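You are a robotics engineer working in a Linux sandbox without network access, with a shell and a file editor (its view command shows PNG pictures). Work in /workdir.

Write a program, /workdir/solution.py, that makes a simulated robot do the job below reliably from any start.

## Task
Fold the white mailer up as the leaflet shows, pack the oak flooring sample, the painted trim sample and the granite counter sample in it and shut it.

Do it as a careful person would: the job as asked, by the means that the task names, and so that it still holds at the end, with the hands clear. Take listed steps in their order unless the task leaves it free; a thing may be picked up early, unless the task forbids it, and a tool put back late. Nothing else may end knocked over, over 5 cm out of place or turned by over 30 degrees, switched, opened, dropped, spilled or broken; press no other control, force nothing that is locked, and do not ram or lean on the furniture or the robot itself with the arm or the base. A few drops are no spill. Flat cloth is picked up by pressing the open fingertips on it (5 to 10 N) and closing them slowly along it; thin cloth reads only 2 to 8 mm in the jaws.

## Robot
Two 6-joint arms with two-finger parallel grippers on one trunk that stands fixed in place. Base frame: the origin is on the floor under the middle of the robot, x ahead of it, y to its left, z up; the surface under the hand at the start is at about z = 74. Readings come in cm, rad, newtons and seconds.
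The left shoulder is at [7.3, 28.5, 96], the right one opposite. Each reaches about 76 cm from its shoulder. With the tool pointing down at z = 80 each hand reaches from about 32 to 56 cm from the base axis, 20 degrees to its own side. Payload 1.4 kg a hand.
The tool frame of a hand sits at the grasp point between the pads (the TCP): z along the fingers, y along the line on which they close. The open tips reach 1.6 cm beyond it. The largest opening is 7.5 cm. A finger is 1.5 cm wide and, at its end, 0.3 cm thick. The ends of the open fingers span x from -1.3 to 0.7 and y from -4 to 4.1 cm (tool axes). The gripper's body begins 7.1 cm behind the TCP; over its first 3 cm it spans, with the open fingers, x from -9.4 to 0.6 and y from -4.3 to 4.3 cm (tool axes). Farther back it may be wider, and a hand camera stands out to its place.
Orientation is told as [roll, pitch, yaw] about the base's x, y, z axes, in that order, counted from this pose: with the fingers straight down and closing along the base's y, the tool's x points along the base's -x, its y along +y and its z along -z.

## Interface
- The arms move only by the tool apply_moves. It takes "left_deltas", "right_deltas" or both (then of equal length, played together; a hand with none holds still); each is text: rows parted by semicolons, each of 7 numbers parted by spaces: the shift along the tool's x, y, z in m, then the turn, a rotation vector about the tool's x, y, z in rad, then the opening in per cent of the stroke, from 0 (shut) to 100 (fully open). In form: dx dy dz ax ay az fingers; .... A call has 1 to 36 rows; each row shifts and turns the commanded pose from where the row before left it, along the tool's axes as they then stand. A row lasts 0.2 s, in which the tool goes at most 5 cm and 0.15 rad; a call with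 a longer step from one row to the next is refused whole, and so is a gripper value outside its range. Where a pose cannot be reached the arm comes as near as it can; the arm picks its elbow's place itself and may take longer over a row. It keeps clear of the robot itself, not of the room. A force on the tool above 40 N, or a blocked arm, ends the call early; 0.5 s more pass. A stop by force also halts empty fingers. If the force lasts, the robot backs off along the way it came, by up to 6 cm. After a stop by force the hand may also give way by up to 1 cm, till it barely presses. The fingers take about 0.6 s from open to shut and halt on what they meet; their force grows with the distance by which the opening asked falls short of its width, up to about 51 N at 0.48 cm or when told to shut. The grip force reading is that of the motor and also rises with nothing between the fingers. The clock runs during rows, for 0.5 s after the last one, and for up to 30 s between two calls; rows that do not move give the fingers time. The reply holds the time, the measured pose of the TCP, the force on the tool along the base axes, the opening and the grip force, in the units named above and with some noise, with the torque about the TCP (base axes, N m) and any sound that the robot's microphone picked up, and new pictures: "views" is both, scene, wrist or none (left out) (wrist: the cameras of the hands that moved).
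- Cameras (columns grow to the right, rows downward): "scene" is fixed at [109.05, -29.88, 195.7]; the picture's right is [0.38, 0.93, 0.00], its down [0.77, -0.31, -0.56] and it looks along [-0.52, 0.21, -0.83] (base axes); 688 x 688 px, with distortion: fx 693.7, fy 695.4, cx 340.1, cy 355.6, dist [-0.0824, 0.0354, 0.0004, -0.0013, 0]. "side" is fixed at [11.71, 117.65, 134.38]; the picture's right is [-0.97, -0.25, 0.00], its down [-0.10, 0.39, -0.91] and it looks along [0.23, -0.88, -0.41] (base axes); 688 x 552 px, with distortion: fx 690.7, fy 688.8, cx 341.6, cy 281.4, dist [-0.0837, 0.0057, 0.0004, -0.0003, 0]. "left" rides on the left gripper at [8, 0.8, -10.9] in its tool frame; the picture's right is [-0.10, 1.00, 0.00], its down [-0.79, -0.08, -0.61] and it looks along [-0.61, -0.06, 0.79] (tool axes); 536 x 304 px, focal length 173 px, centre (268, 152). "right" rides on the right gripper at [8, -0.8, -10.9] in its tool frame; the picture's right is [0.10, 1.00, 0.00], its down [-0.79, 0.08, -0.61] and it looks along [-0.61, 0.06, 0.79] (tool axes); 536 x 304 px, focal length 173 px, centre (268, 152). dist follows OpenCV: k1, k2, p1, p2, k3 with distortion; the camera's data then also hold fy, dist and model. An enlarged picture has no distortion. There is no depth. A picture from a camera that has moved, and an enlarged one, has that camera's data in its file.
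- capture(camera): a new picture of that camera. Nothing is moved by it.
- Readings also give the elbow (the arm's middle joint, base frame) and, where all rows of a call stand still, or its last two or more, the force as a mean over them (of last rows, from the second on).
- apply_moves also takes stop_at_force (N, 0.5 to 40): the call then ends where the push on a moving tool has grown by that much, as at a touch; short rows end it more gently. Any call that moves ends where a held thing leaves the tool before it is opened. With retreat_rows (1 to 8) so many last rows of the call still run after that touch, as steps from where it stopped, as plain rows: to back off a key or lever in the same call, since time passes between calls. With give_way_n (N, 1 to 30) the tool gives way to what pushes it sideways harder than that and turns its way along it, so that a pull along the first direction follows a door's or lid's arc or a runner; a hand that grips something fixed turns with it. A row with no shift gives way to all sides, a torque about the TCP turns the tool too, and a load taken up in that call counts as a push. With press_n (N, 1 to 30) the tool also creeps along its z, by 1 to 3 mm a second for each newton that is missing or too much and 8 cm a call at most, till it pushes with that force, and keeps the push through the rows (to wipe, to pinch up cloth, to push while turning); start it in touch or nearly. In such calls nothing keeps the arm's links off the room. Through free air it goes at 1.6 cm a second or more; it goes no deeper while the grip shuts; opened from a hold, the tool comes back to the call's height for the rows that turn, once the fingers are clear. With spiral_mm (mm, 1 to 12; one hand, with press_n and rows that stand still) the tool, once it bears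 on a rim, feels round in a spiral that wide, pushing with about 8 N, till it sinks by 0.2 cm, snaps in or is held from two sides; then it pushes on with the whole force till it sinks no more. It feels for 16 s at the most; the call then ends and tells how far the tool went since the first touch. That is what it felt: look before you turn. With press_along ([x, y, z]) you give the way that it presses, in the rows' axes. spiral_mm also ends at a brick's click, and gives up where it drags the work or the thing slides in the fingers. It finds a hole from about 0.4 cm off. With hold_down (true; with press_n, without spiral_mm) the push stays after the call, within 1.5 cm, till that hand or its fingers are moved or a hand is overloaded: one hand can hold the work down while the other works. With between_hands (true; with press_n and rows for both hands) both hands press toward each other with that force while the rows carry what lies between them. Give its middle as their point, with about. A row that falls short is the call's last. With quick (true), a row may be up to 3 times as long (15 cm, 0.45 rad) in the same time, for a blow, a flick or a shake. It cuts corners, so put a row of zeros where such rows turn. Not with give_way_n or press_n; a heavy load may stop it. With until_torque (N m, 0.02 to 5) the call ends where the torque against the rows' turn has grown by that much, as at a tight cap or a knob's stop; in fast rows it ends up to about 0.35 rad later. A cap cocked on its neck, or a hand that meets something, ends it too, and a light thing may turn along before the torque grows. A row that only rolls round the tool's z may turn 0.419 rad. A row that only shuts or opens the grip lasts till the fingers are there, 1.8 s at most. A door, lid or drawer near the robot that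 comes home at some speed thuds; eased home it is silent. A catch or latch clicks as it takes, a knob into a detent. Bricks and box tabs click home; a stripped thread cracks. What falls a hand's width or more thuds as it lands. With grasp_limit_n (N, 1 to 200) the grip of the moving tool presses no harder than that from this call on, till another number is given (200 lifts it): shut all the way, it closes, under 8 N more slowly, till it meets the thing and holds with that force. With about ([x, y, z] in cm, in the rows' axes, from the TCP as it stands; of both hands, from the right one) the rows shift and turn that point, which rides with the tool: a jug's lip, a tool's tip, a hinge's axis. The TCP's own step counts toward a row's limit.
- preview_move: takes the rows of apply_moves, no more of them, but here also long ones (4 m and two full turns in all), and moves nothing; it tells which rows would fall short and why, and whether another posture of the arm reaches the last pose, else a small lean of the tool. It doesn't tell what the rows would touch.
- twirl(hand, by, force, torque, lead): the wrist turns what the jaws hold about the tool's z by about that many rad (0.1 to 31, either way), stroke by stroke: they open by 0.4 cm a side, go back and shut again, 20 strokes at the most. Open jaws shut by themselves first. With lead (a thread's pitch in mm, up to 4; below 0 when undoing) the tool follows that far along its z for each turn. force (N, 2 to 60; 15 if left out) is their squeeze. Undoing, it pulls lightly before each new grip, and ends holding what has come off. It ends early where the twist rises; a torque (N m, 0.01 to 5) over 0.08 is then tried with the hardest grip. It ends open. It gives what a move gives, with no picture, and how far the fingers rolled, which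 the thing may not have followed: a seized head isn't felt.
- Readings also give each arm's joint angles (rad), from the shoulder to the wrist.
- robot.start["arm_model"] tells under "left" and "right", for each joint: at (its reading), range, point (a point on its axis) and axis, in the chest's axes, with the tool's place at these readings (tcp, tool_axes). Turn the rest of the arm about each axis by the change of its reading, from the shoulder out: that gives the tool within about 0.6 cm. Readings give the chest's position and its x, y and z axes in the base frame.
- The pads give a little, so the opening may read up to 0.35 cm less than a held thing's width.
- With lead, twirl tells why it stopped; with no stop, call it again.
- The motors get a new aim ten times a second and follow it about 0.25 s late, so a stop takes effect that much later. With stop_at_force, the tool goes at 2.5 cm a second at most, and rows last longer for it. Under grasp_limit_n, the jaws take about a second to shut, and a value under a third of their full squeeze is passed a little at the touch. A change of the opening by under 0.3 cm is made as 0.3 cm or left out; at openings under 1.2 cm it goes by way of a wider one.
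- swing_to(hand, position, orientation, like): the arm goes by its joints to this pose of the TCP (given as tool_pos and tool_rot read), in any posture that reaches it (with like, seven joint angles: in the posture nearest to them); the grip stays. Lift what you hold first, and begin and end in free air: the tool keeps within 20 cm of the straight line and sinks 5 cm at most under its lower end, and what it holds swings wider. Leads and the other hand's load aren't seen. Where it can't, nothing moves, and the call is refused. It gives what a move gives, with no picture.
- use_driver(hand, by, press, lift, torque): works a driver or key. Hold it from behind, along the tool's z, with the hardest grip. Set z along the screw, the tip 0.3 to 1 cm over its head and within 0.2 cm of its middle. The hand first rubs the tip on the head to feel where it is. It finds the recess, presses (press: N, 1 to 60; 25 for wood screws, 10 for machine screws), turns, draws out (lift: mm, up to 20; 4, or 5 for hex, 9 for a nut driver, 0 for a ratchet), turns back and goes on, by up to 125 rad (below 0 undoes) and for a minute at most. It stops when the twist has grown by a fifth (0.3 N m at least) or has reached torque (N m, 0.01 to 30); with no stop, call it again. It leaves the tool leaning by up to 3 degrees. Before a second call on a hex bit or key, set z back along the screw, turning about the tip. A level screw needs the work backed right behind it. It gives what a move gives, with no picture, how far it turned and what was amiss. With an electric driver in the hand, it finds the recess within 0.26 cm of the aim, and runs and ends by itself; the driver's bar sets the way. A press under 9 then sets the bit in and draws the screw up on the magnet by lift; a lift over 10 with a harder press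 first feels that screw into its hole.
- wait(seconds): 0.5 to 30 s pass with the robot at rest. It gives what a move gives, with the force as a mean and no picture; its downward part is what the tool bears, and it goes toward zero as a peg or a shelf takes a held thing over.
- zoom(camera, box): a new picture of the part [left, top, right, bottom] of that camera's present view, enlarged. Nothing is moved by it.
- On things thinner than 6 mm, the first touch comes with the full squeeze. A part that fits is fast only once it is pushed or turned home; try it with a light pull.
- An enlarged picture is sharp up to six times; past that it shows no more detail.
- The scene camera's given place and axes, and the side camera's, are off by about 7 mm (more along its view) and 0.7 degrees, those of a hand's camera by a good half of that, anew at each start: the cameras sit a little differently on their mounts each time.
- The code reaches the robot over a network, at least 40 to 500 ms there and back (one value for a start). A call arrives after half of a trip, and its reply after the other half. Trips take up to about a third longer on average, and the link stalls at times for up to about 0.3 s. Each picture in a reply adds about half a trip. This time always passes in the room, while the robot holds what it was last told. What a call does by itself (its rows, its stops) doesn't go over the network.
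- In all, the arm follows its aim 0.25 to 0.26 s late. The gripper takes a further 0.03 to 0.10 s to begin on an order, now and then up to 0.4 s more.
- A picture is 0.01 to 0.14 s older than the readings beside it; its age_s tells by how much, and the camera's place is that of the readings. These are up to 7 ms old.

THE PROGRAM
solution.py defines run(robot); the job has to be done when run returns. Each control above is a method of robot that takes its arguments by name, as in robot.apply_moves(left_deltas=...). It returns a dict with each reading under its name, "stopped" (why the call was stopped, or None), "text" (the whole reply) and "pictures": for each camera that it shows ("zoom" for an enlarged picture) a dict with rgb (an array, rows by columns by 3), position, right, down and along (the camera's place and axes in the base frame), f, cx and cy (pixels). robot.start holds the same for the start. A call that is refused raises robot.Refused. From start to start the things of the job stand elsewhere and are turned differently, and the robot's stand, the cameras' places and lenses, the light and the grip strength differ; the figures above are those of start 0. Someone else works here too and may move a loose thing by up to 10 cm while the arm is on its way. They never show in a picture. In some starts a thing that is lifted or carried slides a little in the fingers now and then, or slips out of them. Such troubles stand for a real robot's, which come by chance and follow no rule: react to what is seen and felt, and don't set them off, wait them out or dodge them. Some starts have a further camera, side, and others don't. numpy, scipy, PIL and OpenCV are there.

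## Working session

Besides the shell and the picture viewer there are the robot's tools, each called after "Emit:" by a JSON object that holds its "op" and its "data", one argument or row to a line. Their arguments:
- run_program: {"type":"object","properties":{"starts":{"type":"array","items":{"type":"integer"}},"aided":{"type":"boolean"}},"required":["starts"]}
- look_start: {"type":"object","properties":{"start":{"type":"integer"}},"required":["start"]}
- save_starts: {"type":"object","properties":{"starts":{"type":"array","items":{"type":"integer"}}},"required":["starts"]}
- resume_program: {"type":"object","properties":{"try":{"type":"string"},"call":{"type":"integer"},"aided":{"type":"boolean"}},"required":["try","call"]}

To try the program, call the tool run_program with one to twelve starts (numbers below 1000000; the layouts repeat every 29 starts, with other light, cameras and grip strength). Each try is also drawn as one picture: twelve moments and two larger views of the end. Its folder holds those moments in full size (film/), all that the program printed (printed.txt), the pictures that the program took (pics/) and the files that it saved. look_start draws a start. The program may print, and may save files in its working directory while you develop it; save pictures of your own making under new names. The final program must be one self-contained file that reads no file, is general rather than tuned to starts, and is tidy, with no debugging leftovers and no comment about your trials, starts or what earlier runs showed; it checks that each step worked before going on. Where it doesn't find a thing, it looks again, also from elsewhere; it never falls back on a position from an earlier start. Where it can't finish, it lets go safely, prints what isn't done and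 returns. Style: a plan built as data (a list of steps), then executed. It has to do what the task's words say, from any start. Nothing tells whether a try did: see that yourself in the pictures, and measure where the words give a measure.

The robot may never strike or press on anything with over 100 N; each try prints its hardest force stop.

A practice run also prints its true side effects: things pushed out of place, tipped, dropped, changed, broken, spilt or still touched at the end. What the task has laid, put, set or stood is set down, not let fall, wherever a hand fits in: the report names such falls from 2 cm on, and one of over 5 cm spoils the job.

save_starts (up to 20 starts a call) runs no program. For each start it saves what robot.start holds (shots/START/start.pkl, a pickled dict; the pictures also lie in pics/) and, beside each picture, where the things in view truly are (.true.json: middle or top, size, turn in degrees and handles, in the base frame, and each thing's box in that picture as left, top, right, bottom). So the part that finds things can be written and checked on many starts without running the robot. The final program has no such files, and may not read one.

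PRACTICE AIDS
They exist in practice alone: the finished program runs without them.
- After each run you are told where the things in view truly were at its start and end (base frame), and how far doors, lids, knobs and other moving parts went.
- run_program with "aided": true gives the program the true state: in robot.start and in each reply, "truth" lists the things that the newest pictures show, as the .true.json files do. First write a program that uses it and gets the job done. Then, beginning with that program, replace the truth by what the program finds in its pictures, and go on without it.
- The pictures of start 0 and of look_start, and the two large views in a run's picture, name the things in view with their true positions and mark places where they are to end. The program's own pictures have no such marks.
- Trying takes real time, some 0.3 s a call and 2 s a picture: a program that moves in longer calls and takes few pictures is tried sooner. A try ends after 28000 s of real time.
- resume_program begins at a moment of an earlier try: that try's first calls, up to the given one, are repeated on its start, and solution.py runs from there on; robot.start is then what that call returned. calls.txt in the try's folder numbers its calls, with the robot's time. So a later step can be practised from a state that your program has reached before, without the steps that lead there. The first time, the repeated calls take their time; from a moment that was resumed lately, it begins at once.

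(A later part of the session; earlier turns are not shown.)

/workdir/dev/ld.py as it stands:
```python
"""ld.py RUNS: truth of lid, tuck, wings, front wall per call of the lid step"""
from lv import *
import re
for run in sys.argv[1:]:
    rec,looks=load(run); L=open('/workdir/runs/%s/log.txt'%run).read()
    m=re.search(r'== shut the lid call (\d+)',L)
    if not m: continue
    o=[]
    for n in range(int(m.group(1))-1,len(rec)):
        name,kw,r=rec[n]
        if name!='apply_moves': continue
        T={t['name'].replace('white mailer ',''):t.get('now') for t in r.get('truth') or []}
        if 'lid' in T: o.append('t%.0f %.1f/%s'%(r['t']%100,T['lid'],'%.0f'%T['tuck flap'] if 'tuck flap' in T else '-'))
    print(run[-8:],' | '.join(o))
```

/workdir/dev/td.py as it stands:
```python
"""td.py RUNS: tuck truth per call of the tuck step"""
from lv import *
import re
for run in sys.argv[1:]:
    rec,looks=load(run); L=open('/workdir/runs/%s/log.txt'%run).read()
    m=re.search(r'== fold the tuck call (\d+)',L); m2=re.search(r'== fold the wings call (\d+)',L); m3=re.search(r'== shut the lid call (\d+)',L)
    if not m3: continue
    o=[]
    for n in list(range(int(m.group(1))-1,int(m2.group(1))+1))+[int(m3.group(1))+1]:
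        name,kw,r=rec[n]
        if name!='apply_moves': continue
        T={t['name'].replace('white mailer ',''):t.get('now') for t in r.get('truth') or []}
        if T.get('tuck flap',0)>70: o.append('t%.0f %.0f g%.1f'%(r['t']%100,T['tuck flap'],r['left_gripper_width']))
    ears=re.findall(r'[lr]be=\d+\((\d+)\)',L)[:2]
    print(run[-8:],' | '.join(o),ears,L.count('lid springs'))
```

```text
truly, at the end (base frame, cm): white mailer middle [40.9, -3.9, 74.1], turned -102.0 degrees; oak flooring sample middle [41.6, -3.7, 75.1], turned 79.0 degrees; white mailer inside top [41.3, -3.9, 74.3], turned -102.0 degrees; painted trim sample middle [41.1, -4.7, 76.7], turned -99.0 degrees; granite counter sample middle [41.0, -4.1, 78.3], turned -99.0 degrees; white mailer right wall top middle [39.1, -12.7, 81.3], turned to 89.9 degrees (shut 90.0, open 0.0); white mailer right lid wing middle [38.9, -11.5, 82.0], turned to 95.6 degrees (shut 90.0, open 0.0); white mailer left lid wing middle [42.1, 4.1, 82.0], turned to 93.4 degrees (shut 90.0, open 0.0); white mailer left wall top middle [42.7, 5.0, 81.3], turned to 88.9 degrees (shut 90.0, open 0.0); white mailer left front ear middle [39.8, 5.6, 77.5], turned to 89.5 degrees (shut 90.0, open 0.0); white mailer right outer wall middle [39.1, -13.0, 77.7], turned to 89.6 degrees (shut 90.0, open 0.0); white mailer tuck flap middle [34.5, -2.5, 87.0], turned to 35.7 degrees (shut 90.0, open 0.0); white mailer right front ear middle [36.2, -12.1, 77.5], turned to 89.5 degrees (shut 90.0, open 0.0); white mailer right inner wall middle [39.2, -12.3, 77.8], turned to 89.5 degrees (shut 90.0, open 0.0); white mailer left outer wall middle [42.8, 5.3, 77.7], turned to 89.6 degrees (shut 90.0, open 0.0); white mailer right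 back ear middle [42.0, -13.3, 77.5], turned to 89.5 degrees (shut 90.0, open 0.0)
truly, parts that move: white mailer left front ear turns from 90 (shut) to 0 (open) degrees: -0 at the start, -72.7 to 90 on the way, 89.5 at the end; white mailer front wall turns from 90 (shut) to 0 (open) degrees: 0 at the start, 0 to 159.6 on the way, 90.8 at the end; white mailer left outer wall turns from 90 (shut) to 0 (open) degrees: -0 at the start, -0 to 90.4 on the way, 89.6 at the end; white mailer left wall top turns from 90 (shut) to 0 (open) degrees: 0 at the start, 0 to 90.3 on the way, 88.9 at the end; white mailer right wall top turns from 90 (shut) to 0 (open) degrees: 0 at the start, 0 to 99.3 on the way, 89.9 at the end; white mailer right inner wall turns from 90 (shut) to 0 (open) degrees: 0 at the start, 0 to 107.9 on the way, 89.5 at the end; white mailer left back ear turns from 90 (shut) to 0 (open) degrees: 0 at the start, 0 to 92.9 on the way, 89.5 at the end; white mailer left inner wall turns from 90 (shut) to 0 (open) degrees: 0 at the start, 0 to 129.3 on the way, 90.5 at the end
Could not shut the lid: the lid springs up. Not done: shut the lid.

start 150: the program ran to its end; ended at 671 s after 372 calls; force stops 0; side effects: none; picture: runs/057_start150/film.png
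truly, at the start (base frame, cm): white mailer middle [41.1, -4.9, 74.1], turned -109.0 degrees; oak flooring sample middle [59.5, 29.6, 74.8], turned 101.0 degrees; white mailer inside top [41.5, -5.0, 74.3], turned -109.0 degrees; painted trim sample middle [56.8, -31.6, 74.8], turned 44.0 degrees; granite counter sample middle [40.5, -33.6, 74.8], turned 28.0 degrees; white mailer right inner wall middle [34.4, -24.4, 74.1], turned to 0.0 degrees (shut 90.0, open 0.0); white mailer right wall top middle [35.6, -20.8, 74.1], turned to 0.0 degrees (shut 90.0, open 0.0); white mailer left front ear middle [36.5, 8.7, 74.1], turned to -0.0 degrees (shut 90.0, open 0.0); white mailer right outer wall middle [36.9, -17.1, 74.1], turned to -0.0 degrees (shut 90.0, open 0.0); white mailer right back ear middle [45.7, -18.6, 74.1], turned to 0.0 degrees (shut 90.0, open 0.0); white mailer right front ear middle [29.1, -12.8, 74.1], turned to -0.0 degrees (shut 90.0, open 0.0); white mailer front wall middle [32.7, -2.0, 74.1], turned to -0.0 degrees (shut 90.0, open 0.0); white mailer left outer wall middle [45.4, 7.3, 74.1], turned to -0.0 degrees (shut 90.0, open 0.0); white mailer left wall top middle [46.6, 10.9, 74.1], turned to 0.0 degrees (shut 90.0, open 0.0); white mailer left inner wall middle [47.9, 14.6, 74.1], turned to 0.0 degrees (shut 90.0, open 0.0); white mailer right lid wing middle [54.3, -20.9, 74.1], turned to 0.0 degrees (shut 90.0, open 0.0)
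truly, at the end (base frame, cm): white mailer middle [38.6, -0.1, 74.1], turned -90.0 degrees; oak flooring sample middle [39.6, -0.4, 75.1], turned 92.0 degrees; white mailer inside top [39.0, 0.0, 74.3], turned -90.0 degrees; painted trim sample middle [39.1, 0.2, 76.7], turned 89.0 degrees; granite counter sample middle [39.2, -0.1, 78.3], turned 92.0 degrees; white mailer left wall top middle [38.5, 9.0, 81.3], turned to 84.0 degrees (shut 90.0, open 0.0); white mailer right wall top middle [38.6, -9.1, 81.3], turned to 85.1 degrees (shut 90.0, open 0.0); white mailer left front ear middle [35.5, 8.9, 77.6], turned to 89.5 degrees (shut 90.0, open 0.0); white mailer right front ear middle [35.6, -9.1, 77.6], turned to 89.5 degrees (shut 90.0, open 0.0); white mailer left outer wall middle [38.5, 9.3, 77.7], turned to 89.6 degrees (shut 90.0, open 0.0); white mailer right outer wall middle [38.6, -9.4, 77.7], turned to 89.6 degrees (shut 90.0, open 0.0); white mailer left inner wall middle [38.5, 8.6, 77.8], turned to 95.4 degrees (shut 90.0, open 0.0); white mailer left lid wing middle [38.7, 8.1, 78.4], turned to 90.2 degrees (shut 90.0, open 0.0); white mailer right inner wall middle [38.6, -8.7, 77.8], turned to 94.3 degrees (shut 90.0, open 0.0); white mailer right lid wing middle [38.8, -8.1, 78.4], turned to 93.2 degrees (shut 90.0, open 0.0); white mailer left back ear middle [41.5, 9.0, 77.5], turned to 89.5 degrees (shut 90.0, open 0.0)
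truly, parts that move: white mailer right inner wall turns from 90 (shut) to 0 (open) degrees: 0 at the start, 0 to 130.3 on the way, 94.3 at the end; white mailer right wall top turns from 90 (shut) to 0 (open) degrees: 0 at the start, 0 to 86.4 on the way, 85.1 at the end; white mailer left front ear turns from 90 (shut) to 0 (open) degrees: -0 at the start, -28.7 to 90 on the way, 89.5 at the end; white mailer right outer wall turns from 90 (shut) to 0 (open) degrees: -0 at the start, -4.5 to 90.4 on the way, 89.6 at the end; white mailer right back ear turns from 90 (shut) to 0 (open) degrees: 0 at the start, 0 to 92.3 on the way, 89.5 at the end; white mailer right front ear turns from 90 (shut) to 0 (open) degrees: -0 at the start, -28.7 to 90 on the way, 89.5 at the end; white mailer front wall turns from 90 (shut) to 0 (open) degrees: -0 at the start, -0 to 147.5 on the way, 89.3 at the end; white mailer left outer wall turns from 90 (shut) to 0 (open) degrees: -0 at the start, -0 to 90.4 on the way, 89.6 at the end
The mailer is folded, packed and shut.

start 151: the program ran to its end; ended at 513 s after 373 calls; force stops 0; side effects: none; picture: runs/057_start151/film.png
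truly, at the start (base frame, cm): white mailer middle [46.6, -1.5, 74.1], turned -125.0 degrees; oak flooring sample middle [53.6, 33.5, 74.8], turned -72.0 degrees; white mailer inside top [46.9, -1.7, 74.3], turned -125.0 degrees; painted trim sample middle [53.8, -38.3, 74.8], turned 93.0 degrees; granite counter sample middle [33.0, -34.3, 74.8], turned -163.0 degrees; white mailer front wall middle [39.3, 3.6, 74.1], turned to 0.0 degrees (shut 90.0, open 0.0); white mailer left front ear middle [45.9, 12.9, 74.1], turned to -0.0 degrees (shut 90.0, open 0.0); white mailer right front ear middle [32.9, -5.8, 74.1], turned to -0.0 degrees (shut 90.0, open 0.0); white mailer left outer wall middle [54.0, 9.1, 74.1], turned to -0.0 degrees (shut 90.0, open 0.0); white mailer right outer wall middle [39.3, -12.1, 74.1], turned to -0.0 degrees (shut 90.0, open 0.0); white mailer left wall top middle [56.2, 12.3, 74.1], turned to 0.0 degrees (shut 90.0, open 0.0); white mailer right wall top middle [37.0, -15.3, 74.1], turned to 0.0 degrees (shut 90.0, open 0.0); white mailer left inner wall middle [58.4, 15.4, 74.1], turned to 0.0 degrees (shut 90.0, open 0.0); white mailer back wall middle [54.0, -6.6, 74.1], turned to -0.0 degrees (shut 90.0, open 0.0); white mailer right inner wall middle [34.9, -18.4, 74.1], turned to 0.0 degrees (shut 90.0, open 0.0); white mailer left back ear middle [60.3, 2.8, 74.1], turned to 0.0 degrees (shut 90.0, open 0.0)
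truly, at the end (base frame, cm): white mailer middle [36.4, 0.3, 74.1], turned -92.0 degrees; oak flooring sample middle [37.6, 1.3, 75.1], turned -92.0 degrees; white mailer inside top [36.8, 0.3, 74.3], turned -92.0 degrees; painted trim sample middle [36.8, -0.6, 76.7], turned -93.0 degrees; granite counter sample middle [36.8, 0.6, 78.3], turned -88.0 degrees; white mailer right wall top middle [36.1, -8.7, 81.2], turned to 90.4 degrees (shut 90.0, open 0.0); white mailer left wall top middle [36.7, 9.3, 81.3], turned to 88.1 degrees (shut 90.0, open 0.0); white mailer right front ear middle [33.1, -8.6, 77.6], turned to 89.5 degrees (shut 90.0, open 0.0); white mailer left front ear middle [33.7, 9.4, 77.6], turned to 89.5 degrees (shut 90.0, open 0.0); white mailer right outer wall middle [36.1, -9.0, 77.7], turned to 89.6 degrees (shut 90.0, open 0.0); white mailer left outer wall middle [36.7, 9.7, 77.7], turned to 89.6 degrees (shut 90.0, open 0.0); white mailer right inner wall middle [36.1, -8.3, 77.8], turned to 89.0 degrees (shut 90.0, open 0.0); white mailer right lid wing middle [36.3, -7.8, 78.4], turned to 92.1 degrees (shut 90.0, open 0.0); white mailer left inner wall middle [36.7, 8.9, 77.8], turned to 91.4 degrees (shut 90.0, open 0.0); white mailer left lid wing middle [36.9, 8.5, 78.4], turned to 89.2 degrees (shut 90.0, open 0.0); white mailer right back ear middle [39.0, -8.8, 77.5], turned to 89.5 degrees (shut 90.0, open 0.0)
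truly, parts that move: white mailer front wall turns from 90 (shut) to 0 (open) degrees: 0 at the start, 0 to 159.6 on the way, 89.3 at the end; white mailer left front ear turns from 90 (shut) to 0 (open) degrees: -0 at the start, -72.7 to 89.9 on the way, 89.5 at the end; white mailer right front ear turns from 90 (shut) to 0 (open) degrees: -0 at the start, -72.7 to 90.1 on the way, 89.5 at the end; white mailer left outer wall turns from 90 (shut) to 0 (open) degrees: -0 at the start, -0 to 90.4 on the way, 89.6 at the end; white mailer right outer wall turns from 90 (shut) to 0 (open) degrees: -0 at the start, -1.2 to 90.3 on the way, 89.6 at the end; white mailer left wall top turns from 90 (shut) to 0 (open) degrees: 0 at the start, 0 to 89.6 on the way, 88.1 at the end; white mailer right wall top turns from 90 (shut) to 0 (open) degrees: 0 at the start, 0 to 99.3 on the way, 90.4 at the end; white mailer left inner wall turns from 90 (shut) to 0 (open) degrees: 0 at the start, 0 to 130.5 on the way, 91.4 at the end
The mailer is folded, packed and shut.

start 152: the program ran to its end; ended at 484 s after 368 calls; force stops 0; side effects: none; picture: runs/057_start152/film.png
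truly, at the start (base frame, cm): white mailer middle [36.2, -7.3, 74.1], turned -95.0 degrees; oak flooring sample middle [52.5, 18.7, 74.8], turned -169.0 degrees; white mailer inside top [36.6, -7.4, 74.3], turned -95.0 degrees; painted trim sample middle [49.7, -33.7, 74.8], turned -134.0 degrees; granite counter sample middle [33.1, -37.6, 74.8], turned 133.0 degrees; white mailer left front ear middle [28.5, 4.8, 74.1], turned to -0.0 degrees (shut 90.0, open 0.0); white mailer right inner wall middle [34.3, -27.9, 74.1], turned to 0.0 degrees (shut 90.0, open 0.0); white mailer right wall top middle [34.6, -24.0, 74.1], turned to 0.0 degrees (shut 90.0, open 0.0); white mailer front wall middle [27.3, -6.5, 74.1], turned to 0.0 degrees (shut 90.0, open 0.0); white mailer left outer wall middle [37.4, 5.5, 74.1], turned to -0.0 degrees (shut 90.0, open 0.0); white mailer right outer wall middle [35.0, -20.2, 74.1], turned to -0.0 degrees (shut 90.0, open 0.0); white mailer left wall top middle [37.8, 9.4, 74.1], turned to 0.0 degrees (shut 90.0, open 0.0); white mailer left inner wall middle [38.2, 13.2, 74.1], turned to 0.0 degrees (shut 90.0, open 0.0); white mailer right front ear middle [26.4, -17.8, 74.1], turned to -0.0 degrees (shut 90.0, open 0.0); white mailer right back ear middle [43.9, -19.5, 74.1], turned to 0.0 degrees (shut 90.0, open 0.0); white mailer left back ear middle [46.1, 3.2, 74.1], turned to 0.0 degrees (shut 90.0, open 0.0)
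truly, at the end (base frame, cm): white mailer middle [37.4, -0.6, 74.1], turned -93.0 degrees; oak flooring sample middle [38.5, -0.3, 75.1], turned 87.0 degrees; white mailer inside top [37.8, -0.7, 74.3], turned -93.0 degrees; painted trim sample middle [37.8, -0.6, 76.7], turned -94.0 degrees; granite counter sample middle [37.9, -0.9, 78.3], turned -93.0 degrees; white mailer left wall top middle [38.0, 8.4, 81.3], turned to 89.8 degrees (shut 90.0, open 0.0); white mailer right wall top middle [36.9, -9.6, 81.3], turned to 88.5 degrees (shut 90.0, open 0.0); white mailer left front ear middle [34.9, 8.5, 77.6], turned to 89.5 degrees (shut 90.0, open 0.0); white mailer right front ear middle [33.9, -9.4, 77.6], turned to 89.5 degrees (shut 90.0, open 0.0); white mailer left outer wall middle [38.0, 8.7, 77.7], turned to 89.6 degrees (shut 90.0, open 0.0); white mailer right outer wall middle [36.9, -10.0, 77.7], turned to 89.6 degrees (shut 90.0, open 0.0); white mailer left inner wall middle [37.9, 8.0, 77.8], turned to 89.6 degrees (shut 90.0, open 0.0); white mailer right inner wall middle [36.9, -9.3, 77.8], turned to 90.9 degrees (shut 90.0, open 0.0); white mailer left lid wing middle [38.1, 7.5, 78.4], turned to 91.7 degrees (shut 90.0, open 0.0); white mailer right lid wing middle [37.1, -8.7, 78.4], turned to 93.6 degrees (shut 90.0, open 0.0); white mailer right back ear middle [39.8, -9.8, 77.5], turned to 89.5 degrees (shut 90.0, open 0.0)
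truly, parts that move: white mailer left front ear turns from 90 (shut) to 0 (open) degrees: -0 at the start, -70.5 to 90 on the way, 89.5 at the end; white mailer right inner wall turns from 90 (shut) to 0 (open) degrees: 0 at the start, 0 to 131 on the way, 90.9 at the end; white mailer right wall top turns from 90 (shut) to 0 (open) degrees: 0 at the start, 0 to 89.9 on the way, 88.5 at the end; white mailer front wall turns from 90 (shut) to 0 (open) degrees: 0 at the start, 0 to 158.9 on the way, 89.3 at the end; white mailer left outer wall turns from 90 (shut) to 0 (open) degrees: -0 at the start, -0 to 90.3 on the way, 89.6 at the end; white mailer right outer wall turns from 90 (shut) to 0 (open) degrees: -0 at the start, -4.6 to 90.4 on the way, 89.6 at the end; white mailer left wall top turns from 90 (shut) to 0 (open) degrees: 0 at the start, 0 to 99.3 on the way, 89.8 at the end; white mailer left inner wall turns from 90 (shut) to 0 (open) degrees: 0 at the start, 0 to 101.7 on the way, 89.6 at the end
The mailer is folded, packed and shut.

start 153: the program ran to its end; ended at 456 s after 343 calls; force stops 0; side effects: none; picture: runs/057_start153/film.png
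truly, at the start (base frame, cm): white mailer middle [27.7, 2.4, 74.1], turned -118.0 degrees; oak flooring sample middle [26.4, 42.6, 74.8], turned 142.0 degrees; white mailer inside top [28.1, 2.2, 74.3], turned -118.0 degrees; painted trim sample middle [42.1, -40.4, 74.8], turned -79.0 degrees; granite counter sample middle [26.7, -29.1, 74.8], turned 31.0 degrees; white mailer right lid wing middle [38.2, -15.5, 74.1], turned to 0.0 degrees (shut 90.0, open 0.0); white mailer right back ear middle [30.1, -11.8, 74.1], turned to 0.0 degrees (shut 90.0, open 0.0); white mailer left outer wall middle [33.8, 13.7, 74.1], turned to -0.0 degrees (shut 90.0, open 0.0); white mailer left wall top middle [35.6, 17.2, 74.1], turned to 0.0 degrees (shut 90.0, open 0.0); white mailer left front ear middle [25.3, 16.6, 74.1], turned to -0.0 degrees (shut 90.0, open 0.0); white mailer right wall top middle [19.8, -12.5, 74.1], turned to 0.0 degrees (shut 90.0, open 0.0); white mailer right inner wall middle [18.0, -15.8, 74.1], turned to 0.0 degrees (shut 90.0, open 0.0); white mailer right outer wall middle [21.7, -9.0, 74.1], turned to -0.0 degrees (shut 90.0, open 0.0); white mailer left inner wall middle [37.4, 20.5, 74.1], turned to 0.0 degrees (shut 90.0, open 0.0); white mailer lid middle [43.4, -6.0, 74.1], turned to -0.0 degrees (shut 90.0, open 0.0); white mailer left back ear middle [40.9, 8.3, 74.1], turned to 0.0 degrees (shut 90.0, open 0.0)
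truly, at the end (base frame, cm): white mailer middle [38.4, 0.5, 74.1], turned -90.0 degrees; oak flooring sample middle [27.7, 36.8, 74.8], turned 149.0 degrees; white mailer inside top [38.8, 0.5, 74.3], turned -90.0 degrees; painted trim sample middle [42.1, -40.4, 74.8], turned -79.0 degrees; granite counter sample middle [29.9, -33.7, 74.8], turned 59.0 degrees; white mailer left lid wing middle [43.9, 11.4, 86.4], turned to 1.1 degrees (shut 90.0, open 0.0); white mailer left wall top middle [38.3, 9.5, 81.3], turned to 89.6 degrees (shut 90.0, open 0.0); white mailer left front ear middle [35.3, 9.5, 77.6], turned to 89.5 degrees (shut 90.0, open 0.0); white mailer left outer wall middle [38.3, 9.9, 77.7], turned to 89.6 degrees (shut 90.0, open 0.0); white mailer left inner wall middle [38.3, 9.2, 77.8], turned to 89.8 degrees (shut 90.0, open 0.0); white mailer left back ear middle [41.4, 9.5, 77.6], turned to 89.5 degrees (shut 90.0, open 0.0); white mailer right lid wing middle [44.1, -10.3, 86.4], turned to -1.3 degrees (shut 90.0, open 0.0); white mailer right wall top middle [38.4, -8.5, 81.3], turned to 89.7 degrees (shut 90.0, open 0.0); white mailer right outer wall middle [38.4, -8.8, 77.7], turned to 89.6 degrees (shut 90.0, open 0.0); white mailer right inner wall middle [38.4, -8.1, 77.8], turned to 89.8 degrees (shut 90.0, open 0.0); white mailer front wall middle [33.0, 0.5, 77.7], turned to 89.9 degrees (shut 90.0, open 0.0)
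truly, parts that move: white mailer right lid wing turns from 90 (shut) to 0 (open) degrees: 0 at the start, -1.4 to 0 on the way, -1.3 at the end; white mailer right back ear turns from 90 (shut) to 0 (open) degrees: 0 at the start, 0 to 92.6 on the way, 89.5 at the end; white mailer left outer wall turns from 90 (shut) to 0 (open) degrees: -0 at the start, -0 to 90.4 on the way, 89.6 at the end; white mailer left wall top turns from 90 (shut) to 0 (open) degrees: 0 at the start, 0 to 90.8 on the way, 89.6 at the end; white mailer left front ear turns from 90 (shut) to 0 (open) degrees: -0 at the start, -69.2 to 90 on the way, 89.5 at the end; white mailer right wall top turns from 90 (shut) to 0 (open) degrees: 0 at the start, 0 to 91 on the way, 89.7 at the end; white mailer right inner wall turns from 90 (shut) to 0 (open) degrees: 0 at the start, 0 to 126.3 on the way, 89.8 at the end; white mailer right outer wall turns from 90 (shut) to 0 (open) degrees: -0 at the start, -4.8 to 90.4 on the way, 89.6 at the end
Could not pack the oak flooring sample: the oak flooring sample lies awkwardly. Not done: pack the oak flooring sample; pack the painted trim sample; pack the granite counter sample; fold the tuck; fold the wings; shut the lid.

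start 154: the program ran to its end; ended at 698 s after 386 calls; force stops 0; side effects: none; picture: runs/057_start154/film.png
truly, at the start (base frame, cm): white mailer middle [42.3, -3.1, 74.1], turned -82.0 degrees; oak flooring sample middle [51.7, 42.6, 74.8], turned 155.0 degrees; white mailer inside top [42.7, -3.1, 74.3], turned -82.0 degrees; painted trim sample middle [63.4, -22.9, 74.8], turned -78.0 degrees; granite counter sample middle [66.3, -35.2, 74.8], turned -69.0 degrees; white mailer right front ear middle [35.1, -15.6, 74.1], turned to -0.0 degrees (shut 90.0, open 0.0); white mailer left front ear middle [32.0, 7.0, 74.1], turned to -0.0 degrees (shut 90.0, open 0.0); white mailer right outer wall middle [44.0, -15.9, 74.1], turned to -0.0 degrees (shut 90.0, open 0.0); white mailer left outer wall middle [40.6, 9.7, 74.1], turned to -0.0 degrees (shut 90.0, open 0.0); white mailer right wall top middle [44.5, -19.8, 74.1], turned to 0.0 degrees (shut 90.0, open 0.0); white mailer left wall top middle [40.0, 13.5, 74.1], turned to 0.0 degrees (shut 90.0, open 0.0); white mailer left inner wall middle [39.5, 17.3, 74.1], turned to 0.0 degrees (shut 90.0, open 0.0); white mailer right inner wall middle [45.0, -23.6, 74.1], turned to 0.0 degrees (shut 90.0, open 0.0); white mailer front wall middle [33.4, -4.3, 74.1], turned to -0.0 degrees (shut 90.0, open 0.0); white mailer right back ear middle [52.5, -13.2, 74.1], turned to 0.0 degrees (shut 90.0, open 0.0); white mailer left back ear middle [49.5, 9.3, 74.1], turned to 0.0 degrees (shut 90.0, open 0.0)
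truly, at the end (base frame, cm): white mailer middle [38.0, 0.9, 74.1], turned -89.0 degrees; oak flooring sample middle [39.0, 1.5, 75.1], turned 94.0 degrees; white mailer inside top [38.4, 0.9, 74.3], turned -89.0 degrees; painted trim sample middle [38.5, 1.2, 76.7], turned 93.0 degrees; granite counter sample middle [38.6, 0.5, 78.3], turned 91.0 degrees; white mailer left wall top middle [37.8, 9.9, 81.3], turned to 89.5 degrees (shut 90.0, open 0.0); white mailer right wall top middle [38.1, -8.1, 81.3], turned to 90.1 degrees (shut 90.0, open 0.0); white mailer left front ear middle [34.7, 9.8, 77.6], turned to 89.5 degrees (shut 90.0, open 0.0); white mailer right front ear middle [35.1, -8.2, 77.6], turned to 89.5 degrees (shut 90.0, open 0.0); white mailer left outer wall middle [37.8, 10.2, 77.7], turned to 89.6 degrees (shut 90.0, open 0.0); white mailer right outer wall middle [38.2, -8.5, 77.7], turned to 89.6 degrees (shut 90.0, open 0.0); white mailer left inner wall middle [37.8, 9.5, 77.8], turned to 89.9 degrees (shut 90.0, open 0.0); white mailer right inner wall middle [38.1, -7.8, 77.8], turned to 89.4 degrees (shut 90.0, open 0.0); white mailer left lid wing middle [38.0, 8.9, 78.4], turned to 93.7 degrees (shut 90.0, open 0.0); white mailer right lid wing middle [38.3, -7.2, 78.4], turned to 93.2 degrees (shut 90.0, open 0.0); white mailer left back ear middle [40.7, 9.9, 77.5], turned to 89.5 degrees (shut 90.0, open 0.0)
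truly, parts that move: white mailer right front ear turns from 90 (shut) to 0 (open) degrees: -0 at the start, -71.7 to 89.9 on the way, 89.5 at the end; white mailer left front ear turns from 90 (shut) to 0 (open) degrees: -0 at the start, -71.7 to 90 on the way, 89.5 at the end; white mailer right outer wall turns from 90 (shut) to 0 (open) degrees: -0 at the start, -1.4 to 90.3 on the way, 89.6 at the end; white mailer left outer wall turns from 90 (shut) to 0 (open) degrees: -0 at the start, -0 to 90.3 on the way, 89.6 at the end; white mailer right wall top turns from 90 (shut) to 0 (open) degrees: 0 at the start, 0 to 99.2 on the way, 90.1 at the end; white mailer left wall top turns from 90 (shut) to 0 (open) degrees: 0 at the start, 0 to 99.4 on the way, 89.5 at the end; white mailer left inner wall turns from 90 (shut) to 0 (open) degrees: 0 at the start, 0 to 110.4 on the way, 89.9 at the end; white mailer right inner wall turns from 90 (shut) to 0 (open) degrees: 0 at the start, 0 to 107.8 on the way, 89.4 at the end
The mailer is folded, packed and shut.

start 155: the program ran to its end; ended at 534 s after 367 calls; force stops 0; side effects: none; picture: runs/057_start155/film.png
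truly, at the start (base frame, cm): white mailer middle [38.4, -13.7, 74.1], turned -88.0 degrees; oak flooring sample middle [52.5, 15.6, 74.8], turned -79.0 degrees; white mailer inside top [38.8, -13.7, 74.3], turned -88.0 degrees; painted trim sample middle [54.6, -34.8, 74.8], turned -42.0 degrees; granite counter sample middle [47.5, -46.1, 74.8], turned 2.0 degrees; white mailer left front ear middle [29.3, -2.6, 74.1], turned to -0.0 degrees (shut 90.0, open 0.0); white mailer left wall top middle [37.9, 3.1, 74.1], turned to 0.0 degrees (shut 90.0, open 0.0); white mailer left inner wall middle [37.8, 6.9, 74.1], turned to 0.0 degrees (shut 90.0, open 0.0); white mailer left outer wall middle [38.0, -0.8, 74.1], turned to -0.0 degrees (shut 90.0, open 0.0); white mailer front wall middle [29.5, -14.0, 74.1], turned to 0.0 degrees (shut 90.0, open 0.0); white mailer left back ear middle [46.9, -2.0, 74.1], turned to 0.0 degrees (shut 90.0, open 0.0); white mailer back wall middle [47.4, -13.4, 74.1], turned to -0.0 degrees (shut 90.0, open 0.0); white mailer right front ear middle [30.0, -25.3, 74.1], turned to -0.0 degrees (shut 90.0, open 0.0); white mailer right inner wall middle [39.0, -34.3, 74.1], turned to 0.0 degrees (shut 90.0, open 0.0); white mailer left lid wing middle [55.8, -2.3, 74.1], turned to 0.0 degrees (shut 90.0, open 0.0); white mailer right outer wall middle [38.8, -26.6, 74.1], turned to -0.0 degrees (shut 90.0, open 0.0)
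truly, at the end (base frame, cm): white mailer middle [35.6, 1.1, 74.1], turned -93.0 degrees; oak flooring sample middle [36.7, 1.9, 75.1], turned 88.0 degrees; white mailer inside top [36.0, 1.1, 74.3], turned -93.0 degrees; painted trim sample middle [35.8, 0.9, 76.7], turned 87.0 degrees; granite counter sample middle [35.9, 0.6, 78.3], turned 90.0 degrees; white mailer right wall top middle [35.2, -7.9, 81.3], turned to 88.7 degrees (shut 90.0, open 0.0); white mailer left wall top middle [36.1, 10.1, 81.3], turned to 83.3 degrees (shut 90.0, open 0.0); white mailer left front ear middle [33.1, 10.3, 77.6], turned to 89.5 degrees (shut 90.0, open 0.0); white mailer right front ear middle [32.1, -7.7, 77.6], turned to 89.5 degrees (shut 90.0, open 0.0); white mailer right outer wall middle [35.1, -8.2, 77.7], turned to 89.6 degrees (shut 90.0, open 0.0); white mailer left outer wall middle [36.1, 10.4, 77.7], turned to 89.6 degrees (shut 90.0, open 0.0); white mailer right inner wall middle [35.2, -7.5, 77.8], turned to 90.7 degrees (shut 90.0, open 0.0); white mailer left inner wall middle [36.1, 9.7, 77.8], turned to 96.1 degrees (shut 90.0, open 0.0); white mailer right lid wing middle [35.4, -6.9, 78.4], turned to 93.4 degrees (shut 90.0, open 0.0); white mailer right back ear middle [38.1, -8.0, 77.5], turned to 89.5 degrees (shut 90.0, open 0.0); white mailer left lid wing middle [36.2, 9.3, 78.4], turned to 89.2 degrees (shut 90.0, open 0.0)
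truly, parts that move: white mailer left front ear turns from 90 (shut) to 0 (open) degrees: -0 at the start, -70.1 to 90 on the way, 89.5 at the end; white mailer left wall top turns from 90 (shut) to 0 (open) degrees: 0 at the start, 0 to 84.7 on the way, 83.3 at the end; white mailer left inner wall turns from 90 (shut) to 0 (open) degrees: 0 at the start, 0 to 132.9 on the way, 96.1 at the end; white mailer left outer wall turns from 90 (shut) to 0 (open) degrees: -0 at the start, -0 to 90.4 on the way, 89.6 at the end; white mailer front wall turns from 90 (shut) to 0 (open) degrees: 0 at the start, 0 to 158.8 on the way, 89.3 at the end; white mailer left back ear turns from 90 (shut) to 0 (open) degrees: 0 at the start, 0 to 90 on the way, 89.5 at the end; white mailer back wall turns from 90 (shut) to 0 (open) degrees: -0 at the start, -0.2 to 91.1 on the way, 91 at the end; white mailer right front ear turns from 90 (shut) to 0 (open) degrees: -0 at the start, -70.1 to 90 on the way, 89.5 at the end
The mailer is folded, packed and shut.
```

```bash
cd /workdir/dev; python3 ld.py 057_start144 057_start149 | cut -c1-700; python3 td.py 057_start144 057_start149 057_start146 057_start147| cut -c1-400; sed -n '/== fold the tuck call/,$p' ../runs/057_start144/log.txt | cut -c1-200 | grep -v "in reach"; echo; sed -n '/== fold the tuck call/,$p' ../runs/057_start149/log.txt | cut -c1-200 | grep -v "in reach" | head -40
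```

```text
start144 t19 -1.2/33 | t22 1.5/33 | t25 50.3/58 | t29 67.9/50 | t33 84.2/42 | t38 85.3/40 | t46 85.6/32 | t52 54.0/34 | t70 54.0/34 | t74 56.2/35 | t76 81.4/36 | t81 81.8/36 | t84 80.0/36 | t88 81.4/36 | t96 85.6/33 | t2 54.4/34 | t21 54.4/34 | t26 56.3/34 | t28 80.9/35 | t32 83.0/35 | t37 80.6/35 | t41 81.0/36 | t50 85.7/33 | t55 54.6/34
start149 t96 -0.8/33 | t99 2.5/33 | t1 51.0/60 | t5 66.9/52 | t7 78.6/52 | t11 86.1/41 | t19 86.7/34 | t24 54.1/36 | t40 53.9/36 | t42 56.3/36 | t44 81.6/37 | t47 83.8/37 | t50 82.2/37 | t54 83.4/38 | t62 85.5/36 | t68 54.3/36 | t84 54.3/36 | t87 57.3/36 | t89 81.9/37 | t93 84.6/37 | t98 82.2/37 | t3 85.1/37 | t11 85.9/31 | t16 54.8/36 | t34 54.8/36 | t37 59.1/36 | t39 83.1/36 | t43 84.4/36 | t47 83.0/36 | t52 85.4/37 | t60 86.5/32 | t66 54.8/36
start144 t57 81 g4.3 ['41', '90'] 2
start149 t24 84 g4.3 ['39', '93'] 4
start146 t64 93 g6.2 | t65 104 g6.6 | t66 126 g6.7 | t72 137 g2.6 | t75 79 g6.0 | t7 77 g7.3 ['42', '89'] 0
start147 t33 70 g4.3 | t35 92 g6.2 | t36 96 g6.6 | t37 103 g6.5 | t38 124 g6.6 | t44 131 g2.6 | t47 76 g6.0 | t90 76 g7.3 ['41', '90'] 0
== fold the tuck call 284 t490
  L53 c288 t495 reach<hold_lid q0.86 [36.8 -0.1 -2. ] d [-0.4  1.   1. ] lwt=81(87) rwt=80(89)
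  L54 c292 t501 hold_lid<fold_tuck q0.79 [36.7 -0.1 -0.8] d [-0.4  1.1  0.2]
  TROUBLE the wing is not in the jaws @ fold_tuck>pinch_wing>note_hold call 298 | l tip [ 4.9  6.6 11. ] gap 0.24 F [-0.7 -0.1  4.1] | r tip [ 5.3  5.3 11.7] gap 0.00 F [ 0.7 -0.1  0.3]
  L55 c303 t515 back_off q0.67 [ 34.7   0.2 -11.2] d [-0.3  0.7  0.8] lw=4(11) rw=-2(13)
== fold the tuck attempt 1 call 303 t515
  L56 c307 t520 place_box<fold_tuck q0.82 [35.1 -0.2 -8.9] d [-0.2  0.6  1.1]
  L57 c311 t524 reach<hold_lid q0.87 [35.  -0.1 -9. ] d [-0.3  0.7  1. ] rwt=72(89) rw=11(13)
  L58 c315 t529 hold_lid<fold_tuck q0.86 [34.9 -0.2 -7.7] d [-0.2  0.6  1.3]
  L59 c326 t545 carry<fold_tuck q0.85 [36.7  0.5 -3.1] d [-0.3  0.8  0.9] rw=175(172)
  L60 c330 t550 reach<fold_tuck q0.86 [36.7  0.5 -3. ] d [-0.3  0.8  1. ]
  L61 c341 t570 fold_tuck q0.80 [37.7  0.4 -2.8] d [-0.2  0.8  1.2] tuck=77(33)
== fold the wings call 341 t570
  L62 c345 t574 reach<pinch_wing q0.84 [37.8  0.3 -2.9] d [-0.1  0.7  1.1] tuck=32(33)
  L63 c356 t593 fold_wings q0.85 [37.7  0.3 -2.2] d [-0.1  0.8  0.8] lw=102(100) rw=103(104)
  L64 c360 t598 square_wings<fold_wings q0.86 [37.8  0.3 -2.3] d [0.  0.8 0.7]
  L65 c364 t604 square_wings<fold_wings q0.87 [37.8  0.2 -2.3] d [0.  0.7 0.7] lw=94(94) rw=96(97)
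  L66 c368 t610 square_wings<fold_wings q0.87 [37.8  0.2 -2.2] d [0.  0.7 0.8]
== shut the lid call 369 t615
  L67 c373 t619 reach<lower_lid q0.89 [37.9  0.3 -2.2] d [0.1 0.8 0.8]
  L68 c378 t625 lower_lid<shut_lid q0.66 [38.   0.3 -2.8] d [-0.   0.8  1.2] lid=42(50) tuck=102(58)
  L69 c382 t629 lower_lid<shut_lid q0.74 [ 39.6   0.4 -10.2] d [-0.   0.7  0.8] lid=63(68) tuck=121(50)
  L70 c386 t633 lower_lid<shut_lid q0.83 [ 40.    0.4 -11.9] d [0.  0.8 1.1] lid=85(84) tuck=124(42)
  L71 c393 t656 shut_lid q0.88 [ 40.1   0.3 -11.9] d [0.1 0.7 1.1] lid=55 tuck=34
  TROUBLE the lid springs up @ shut_lid call 393 | l tip [-18.6  34.   16.2] gap 7.49 F [ 1.1 -1.3 -0.3] | r tip [-3.  38.5 16.3] gap 7.46 F [ 0.9 -0.6 -1.2]
  L72 c400 t664 back_off q0.86 [ 40.2   0.3 -11.9] d [0.2 0.7 1.1]
== shut the lid attempt 1 call 400 t664
  L73 c404 t670 reach<lower_lid q0.81 [ 40.2   0.2 -11.9] d [0.2 0.6 1.1]
  L74 c409 t676 lower_lid<shut_lid q0.75 [ 40.4   0.2 -12.6] d [0.3 0.6 1.4] lid=82(81) tuck=117(36) rwt=66(89)
  L75 c413 t681 lower_lid<shut_lid q0.78 [ 40.4   0.2 -12.6] d [0.3 0.6 1.4]
  L76 c417 t684 lower_lid<shut_lid q0.80 [ 40.4   0.2 -12.6] d [0.3 0.6 1.4] tuck=125(36)
  L77 c424 t707 shut_lid q0.88 [ 40.4   0.2 -12.7] d [0.3 0.6 1.3] lid=56 tuck=34 lwt=87(87)
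  TROUBLE the lid springs up @ shut_lid call 424 | l tip [-18.9  33.6  16.3] gap 7.49 F [1.8 0.2 1. ] | r tip [-2.5 38.4 16.4] gap 7.46 F [ 0.4 -0.9 -0.4]
  L78 c431 t715 back_off q0.87 [ 40.4   0.1 -12.7] d [0.3 0.5 1.3]
== shut the lid attempt 2 call 431 t715
  L79 c435 t721 reach<lower_lid q0.80 [ 40.5   0.1 -12.6] d [0.4 0.5 1.4]
  L80 c440 t728 lower_lid<shut_lid q0.76 [ 40.6   0.1 -13. ] d [0.3 0.6 1. ] lid=83(81) tuck=116(35)
  L81 c444 t732 lower_lid<shut_lid q0.71 [ 40.6   0.1 -13.1] d [0.3 0.6 0.9]
  L82 c448 t737 lower_lid<shut_lid q0.80 [ 40.6   0.1 -13.1] d [0.3 0.6 0.9] tuck=123(35)
  L83 c455 t760 shut_lid q0.69 [ 40.5   0.2 -12.4] d [0.4 0.6 1.6] lid=91 tuck=89 cpu 2.7
END t760 calls 455

== fold the tuck call 269 t392
  L51 c273 t397 reach<hold_lid q0.87 [37.6 -4.8 -0.9] d [ 0.4 -1.2 -1.9] lwt=79(89)
  L52 c277 t401 hold_lid<fold_tuck q0.86 [37.4 -4.9 -0.1] d [ 0.4 -1.2 -1.1]
  L53 c288 t415 carry<fold_tuck q0.88 [37.3 -4.7 -2.3] d [ 0.4 -1.1 -2.3] rw=171(172)
  L54 c292 t418 reach<fold_tuck q0.87 [37.2 -4.7 -2.2] d [ 0.3 -1.1 -1.2]
  L55 c303 t435 fold_tuck q0.90 [37.8 -4.8 -1.9] d [ 0.3 -1.1 -1.9] tuck=37(37) lwt=73
  TROUBLE the tuck springs back @ fold_tuck call 303 | l tip [-1.4 16.9 21.3] gap 5.97 F [ 2.4  0.7 -0.5] | r tip [ 5.3  5.1 11.6] gap 0.63 F [-1.2 -1.1  3.8]
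  L56 c308 t438 back_off q0.91 [37.8 -4.8 -1.8] d [ 0.3 -1.1 -1.8] lwt=73(89)
== fold the tuck attempt 1 call 308 t438
  L57 c312 t440 carry<fold_tuck q0.91 [37.8 -4.8 -1.7] d [ 0.2 -1.1 -1.7]
  L58 c316 t444 reach<fold_tuck q0.90 [37.8 -4.8 -1.5] d [ 0.2 -1.1 -1.5]
  L59 c327 t461 fold_tuck q0.83 [38.3 -5.  -1. ] d [ 0.2 -1.1 -2. ] tuck=72(33)
== fold the wings call 327 t461
  L60 c331 t463 reach<pinch_wing q0.80 [38.4 -5.1 -1. ] d [ 0.3 -1.2 -2. ]
  L61 c342 t480 fold_wings q0.73 [38.3 -4.9 -0.9] d [ 0.3 -1.  -1.9] lw=97(100) rwt=87(90) rw=101(104)
  L62 c346 t484 square_wings<fold_wings q0.82 [38.4 -5.1 -1.1] d [ 0.4 -1.2 -2.1] tuck=32 lwt=67(89)
  L63 c350 t490 square_wings<fold_wings q0.83 [38.3 -5.1 -1.1] d [ 0.3 -1.2 -2.1] rw=95(96)
== shut the lid call 351 t493
  L64 c355 t496 reach<lower_lid q0.82 [38.2 -5.1 -0.5] d [ 0.2 -1.2 -1.5]
  L65 c360 t501 lower_lid<shut_lid q0.61 [38.4 -5.3 -0.5] d [ 0.3 -1.4 -1.5] lid=39(51) tuck=108(59)
  L66 c364 t505 lower_lid<shut_lid q0.80 [39.5 -4.9 -6. ] d [ 0.3 -1.2 -1. ] lid=68(67) tuck=124(52)
  L67 c368 t507 lower_lid<shut_lid q0.81 [40.3 -5.  -9.3] d [ 0.3 -1.2 -1.3] lid=80(79)
  L68 c375 t529 shut_lid q0.88 [ 40.9  -5.2 -11.4] d [ 0.4 -1.3 -1.4] lid=56 tuck=35
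  TROUBLE the lid springs up @ shut_lid call 375 | l tip [-18.   34.1  16.1] gap 7.46 F [-0.3  0.1  0.9] | r tip [-4.  38.3 16.1] gap 7.50 F [ 0.7 -1.3  0.7]
  L69 c382 t535 back_off q0.89 [ 40.9  -5.3 -11.4] d [ 0.4 -1.4 -1.4]
== shut the lid attempt 1 call 382 t535
  L70 c386 t540 reach<lower_lid q0.78 [ 40.9  -5.3 -11.4] d [ 0.4 -1.4 -1.4]
  L71 c391 t544 lower_lid<shut_lid q0.71 [ 40.9  -5.4 -11.5] d [ 0.4 -1.5 -1.5] lid=83(82) tuck=110(37) lwt=73(89)
  L72 c395 t547 lower_lid<shut_lid q0.71 [ 41.2  -5.5 -12.5] d [ 0.4 -1.6 -1.5] tuck=118(37) rwt=80(90)
  L73 c399 t550 lower_lid<shut_lid q0.71 [ 41.3  -5.4 -12.7] d [ 0.5 -1.5 -1.7]
  L74 c406 t572 shut_lid q0.88 [ 41.2  -5.4 -12.2] d [ 0.5 -1.6 -1.2] lid=56 tuck=36
  TROUBLE the lid springs up @ shut_lid call 406 | l tip [-17.7  33.8  16.4] gap 7.45 F [1.5 0.2 0.2] | r tip [-2.6 38.6 16.2] gap 7.50 F [-0.4 -0.1 -1.1]
  L75 c413 t579 back_off q0.87 [ 41.2  -5.4 -12.2] d [ 0.5 -1.6 -1.2]
== shut the lid attempt 2 call 413 t579
  L76 c417 t584 reach<lower_lid q0.78 [ 41.2  -5.4 -12.1] d [ 0.5 -1.6 -1.1]
  L77 c422 t589 lower_lid<shut_lid q0.68 [ 41.3  -5.5 -12.1] d [ 0.6 -1.7 -1.1] lid=82(82) tuck=113(37) lwt=79(89)
  L78 c426 t593 lower_lid<shut_lid q0.72 [ 41.4  -5.6 -12.6] d [ 0.6 -1.8 -1.6] tuck=120(37)
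  L79 c430 t598 lower_lid<shut_lid q0.72 [ 41.4  -5.5 -12.8] d [ 0.6 -1.7 -1.8]
  L80 c437 t620 shut_lid q0.89 [ 41.5  -5.5 -13. ] d [ 0.7 -1.7 -2. ] lid=57 tuck=35 cpu 3.6
  TROUBLE the lid springs up @ shut_lid call 437 | l tip [-18.9  33.5  16.3] gap 7.48 F [ 0.2 -0.3  0.2] | r tip [-2.2 38.6 16.1] gap 7.47 F [-0.3 -0.5 -0.3]
```

```bash
cd /workdir/dev; cat td.py; cat cl.py; python3 cl.py 057_start144 329 341 tuck lid; python3 cl.py 057_start149 291 303 tuck lid; python3 cl.py 057_start149 315 327 tuck lid; grep -n "fold the tuck" -A8 ../runs/057_start146/log.txt | cut -c1-150
```

```text
"""td.py RUNS: tuck truth per call of the tuck step"""
from lv import *
import re
for run in sys.argv[1:]:
    rec,looks=load(run); L=open('/workdir/runs/%s/log.txt'%run).read()
    m=re.search(r'== fold the tuck call (\d+)',L); m2=re.search(r'== fold the wings call (\d+)',L); m3=re.search(r'== shut the lid call (\d+)',L)
    if not m3: continue
    o=[]
    for n in list(range(int(m.group(1))-1,int(m2.group(1))+1))+[int(m3.group(1))+1]:
        name,kw,r=rec[n]
        if name!='apply_moves': continue
        T={t['name'].replace('white mailer ',''):t.get('now') for t in r.get('truth') or []}
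        if T.get('tuck flap',0)>70: o.append('t%.0f %.0f g%.1f'%(r['t']%100,T['tuck flap'],r['left_gripper_width']))
    ears=re.findall(r'[lr]be=\d+\((\d+)\)',L)[:2]
    print(run[-8:],' | '.join(o),ears,L.count('lid springs'))
"""cl.py RUN from to [keys]: per call readings and truth"""
from lv import *
rec,looks=load(sys.argv[1]); keys=sys.argv[4:]
np.set_printoptions(precision=1)
for n in range(int(sys.argv[2]),int(sys.argv[3])+1):
    name,kw,r=rec[n]
    if 't' not in r: continue
    T={t['name'].replace('white mailer ',''):t for t in r.get('truth') or []}
    o=[]
    for k in keys:
        for m,t in T.items():
            if m.startswith(k): o.append('%s=%s'%(k,t['now'] if 'now' in t else '%s y%s%s'%(t['centre'],t['yaw'],' tilt%s'%t['tilt'] if t.get('tilt') else ''))); break
    print(n,'t%.0f'%r['t'],*['%s[%d] %s g%.2f F%s'%(h[0],kw[h+'_deltas'].count(';')+1,np.array(r[h+'_tool_pos']),r[h+'_gripper_width'],np.array(r[h+'_force'])) for h in('left','right') if h+'_deltas' in kw],*o)
331 t554 l[7] [45.1  4.8 97.6] g1.96 F[6.2 1.  0.7] tuck=7.7 lid=-0.7
332 t556 l[3] [41.6  4.6 96.1] g2.31 F[6.1 0.1 1.3] r[3] [43.2 -7.7 85.8] g0.66 F[-6.9  0.4  0.5] tuck=48.1 lid=0.2
333 t557 l[2] [40.5  4.8 94.1] g4.30 F[2.  0.7 3.2] r[2] [43.2 -7.6 85.8] g0.66 F[-3.4 -0.2 -0.1] tuck=80.7 lid=0.3
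334 t558 l[2] [41.2  5.  92. ] g6.26 F[-4.7 -0.2  0.1] r[2] [43.4 -7.5 85.9] g0.63 F[ 4.9 -0.8 -2.2] tuck=40.6 lid=0.2
335 t560 l[2] [42.   5.2 89.5] g6.54 F[-6.3  0.4  1. ] r[2] [43.3 -7.3 85.9] g0.63 F[ 0.2 -0.1 -0.3] tuck=40.6 lid=-0.2
336 t561 l[2] [43.9  5.8 88.7] g6.54 F[-4.6  0.   0.8] r[2] [43.  -7.  85.9] g0.63 F[ 7.1 -1.4 -0.1] tuck=40.6 lid=0.1
337 t566 l[23] [43.6  5.7 89.4] g1.89 F[-2.6 -0.3  0.4] r[23] [43.2 -7.3 85.6] g0.63 F[-1.2 -1.6  4.8] tuck=33.2 lid=0.0
338 t570 l[12] [37.  18.4 95.5] g5.95 F[ 3.2  0.6 -0.9] tuck=33.2 lid=0.3
293 t421 l[7] [45.5  1.8 96.3] g1.96 F[ 6.2 -0.6  0.1] tuck=8.5 lid=-0.1
294 t422 l[3] [41.7  1.4 94.9] g2.30 F[ 5.7 -0.2  1.3] r[3] [ 42.7 -10.5  86.3] g0.66 F[-6.2 -0.8 -0.2] tuck=49.4 lid=0.2
295 t424 l[2] [40.5  1.5 92.7] g4.33 F[ 4.3 -0.1  4.3] r[2] [ 42.8 -10.4  86.3] g0.65 F[-2.1 -0.2  0.1] tuck=83.7 lid=0.5
296 t425 l[2] [41.5  1.9 90.6] g6.26 F[-4.4  1.1  0.7] r[2] [ 42.9 -10.3  86.3] g0.64 F[ 0.  -0.5  0.5] tuck=41.7 lid=0.0
297 t426 l[2] [42.   2.4 88. ] g6.56 F[-1.7  0.6 -0.4] r[2] [ 42.9 -10.1  86.3] g0.63 F[-0.1 -0.2 -0.1] tuck=41.7 lid=0.2
298 t427 l[2] [44.   3.1 87.2] g6.56 F[-6.1  0.7  1.7] r[2] [ 42.6 -10.   86.4] g0.63 F[ 1.2 -1.6 -0.5] tuck=41.7 lid=0.2
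299 t432 l[23] [43.9  2.8 88.3] g2.36 F[-2.1  0.2  0.5] r[23] [ 42.8 -10.2  86.2] g0.63 F[-1.4  0.8  3.3] tuck=36.9 lid=-0.2
300 t435 l[12] [36.5 14.3 95.1] g5.97 F[ 2.4  0.7 -0.5] tuck=36.9 lid=0.3
317 t446 l[7] [44.9  1.4 96. ] g1.97 F[ 2.3 -1.  -0.6] tuck=36.9 lid=-0.5
318 t448 l[3] [40.2  1.  94. ] g2.36 F[ 1.9 -0.1  1.5] r[3] [ 43.8 -11.   86.3] g0.63 F[-3.8  0.8  0.8] tuck=67.7 lid=-0.6
319 t449 l[2] [40.7  1.2 93.3] g4.26 F[-1.9 -0.8  3.7] r[2] [ 43.9 -10.9  86.3] g0.63 F[ 0.3 -0.2  0.7] tuck=66.4 lid=0.1
320 t450 l[2] [42.1  1.5 92.2] g6.18 F[-0.7 -0.5  3.1] r[2] [ 43.7 -10.7  86.3] g0.63 F[ 1.9 -1.4  0.2] tuck=44.9 lid=0.3
321 t451 l[2] [42.5  2.5 87.9] g6.58 F[-2.1 -0.4 -0.8] r[2] [ 43.6 -10.4  86.3] g0.63 F[ 1.6 -2.1 -0.7] tuck=41.7 lid=0.8
322 t452 l[2] [44.3  3.1 87.3] g6.58 F[-2.5  0.6 -0.1] r[2] [ 43.2 -10.1  86.3] g0.63 F[ 2.1 -0.7  0. ] tuck=41.7 lid=0.6
323 t458 l[23] [44.2  2.9 88.5] g1.97 F[-1.3  0.8 -0.5] r[23] [ 43.3 -10.4  86.2] g0.63 F[-0.5 -0.7  1.9] tuck=33.4 lid=0.0
324 t461 l[12] [36.8 14.4 94.9] g6.01 F[ 1.8 -0.3 -0.3] tuck=33.4 lid=0.4
92:== fold the tuck call 312 t431
93-  L57 c316 t436 reach<hold_lid q0.92 [38.5 -0.1  0.2] d [-0.8 -0.9 -0.8]
94-  L58 c320 t440 hold_lid<fold_tuck q0.90 [38.6 -0.5  1.1] d [-0.9 -0.9 -0.9]
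95-  L59 c331 t454 carry<fold_tuck q0.86 [38.5 -0.4 -3. ] d [-0.9 -0.9 -1. ] rw=171(172)
96-  L60 c335 t457 reach<fold_tuck q0.83 [38.6 -0.3 -2.8] d [-0.8 -0.8 -0.8] lwt=80
97-  L61 c347 t475 fold_tuck q0.86 [38.7  0.2 -5.3] d [-0.7 -0.6 -1.3] tuck=81(79)
98-== fold the wings call 347 t475
99-  L62 c351 t478 reach<pinch_wing q0.86 [38.7  0.1 -5.1] d [-0.8 -0.7 -1.1]
100-  L63 c362 t494 fold_wings q0.86 [38.4  0.2 -4.4] d [-0.8 -0.6 -0.4] lw=101(99) rw=99(104)
```

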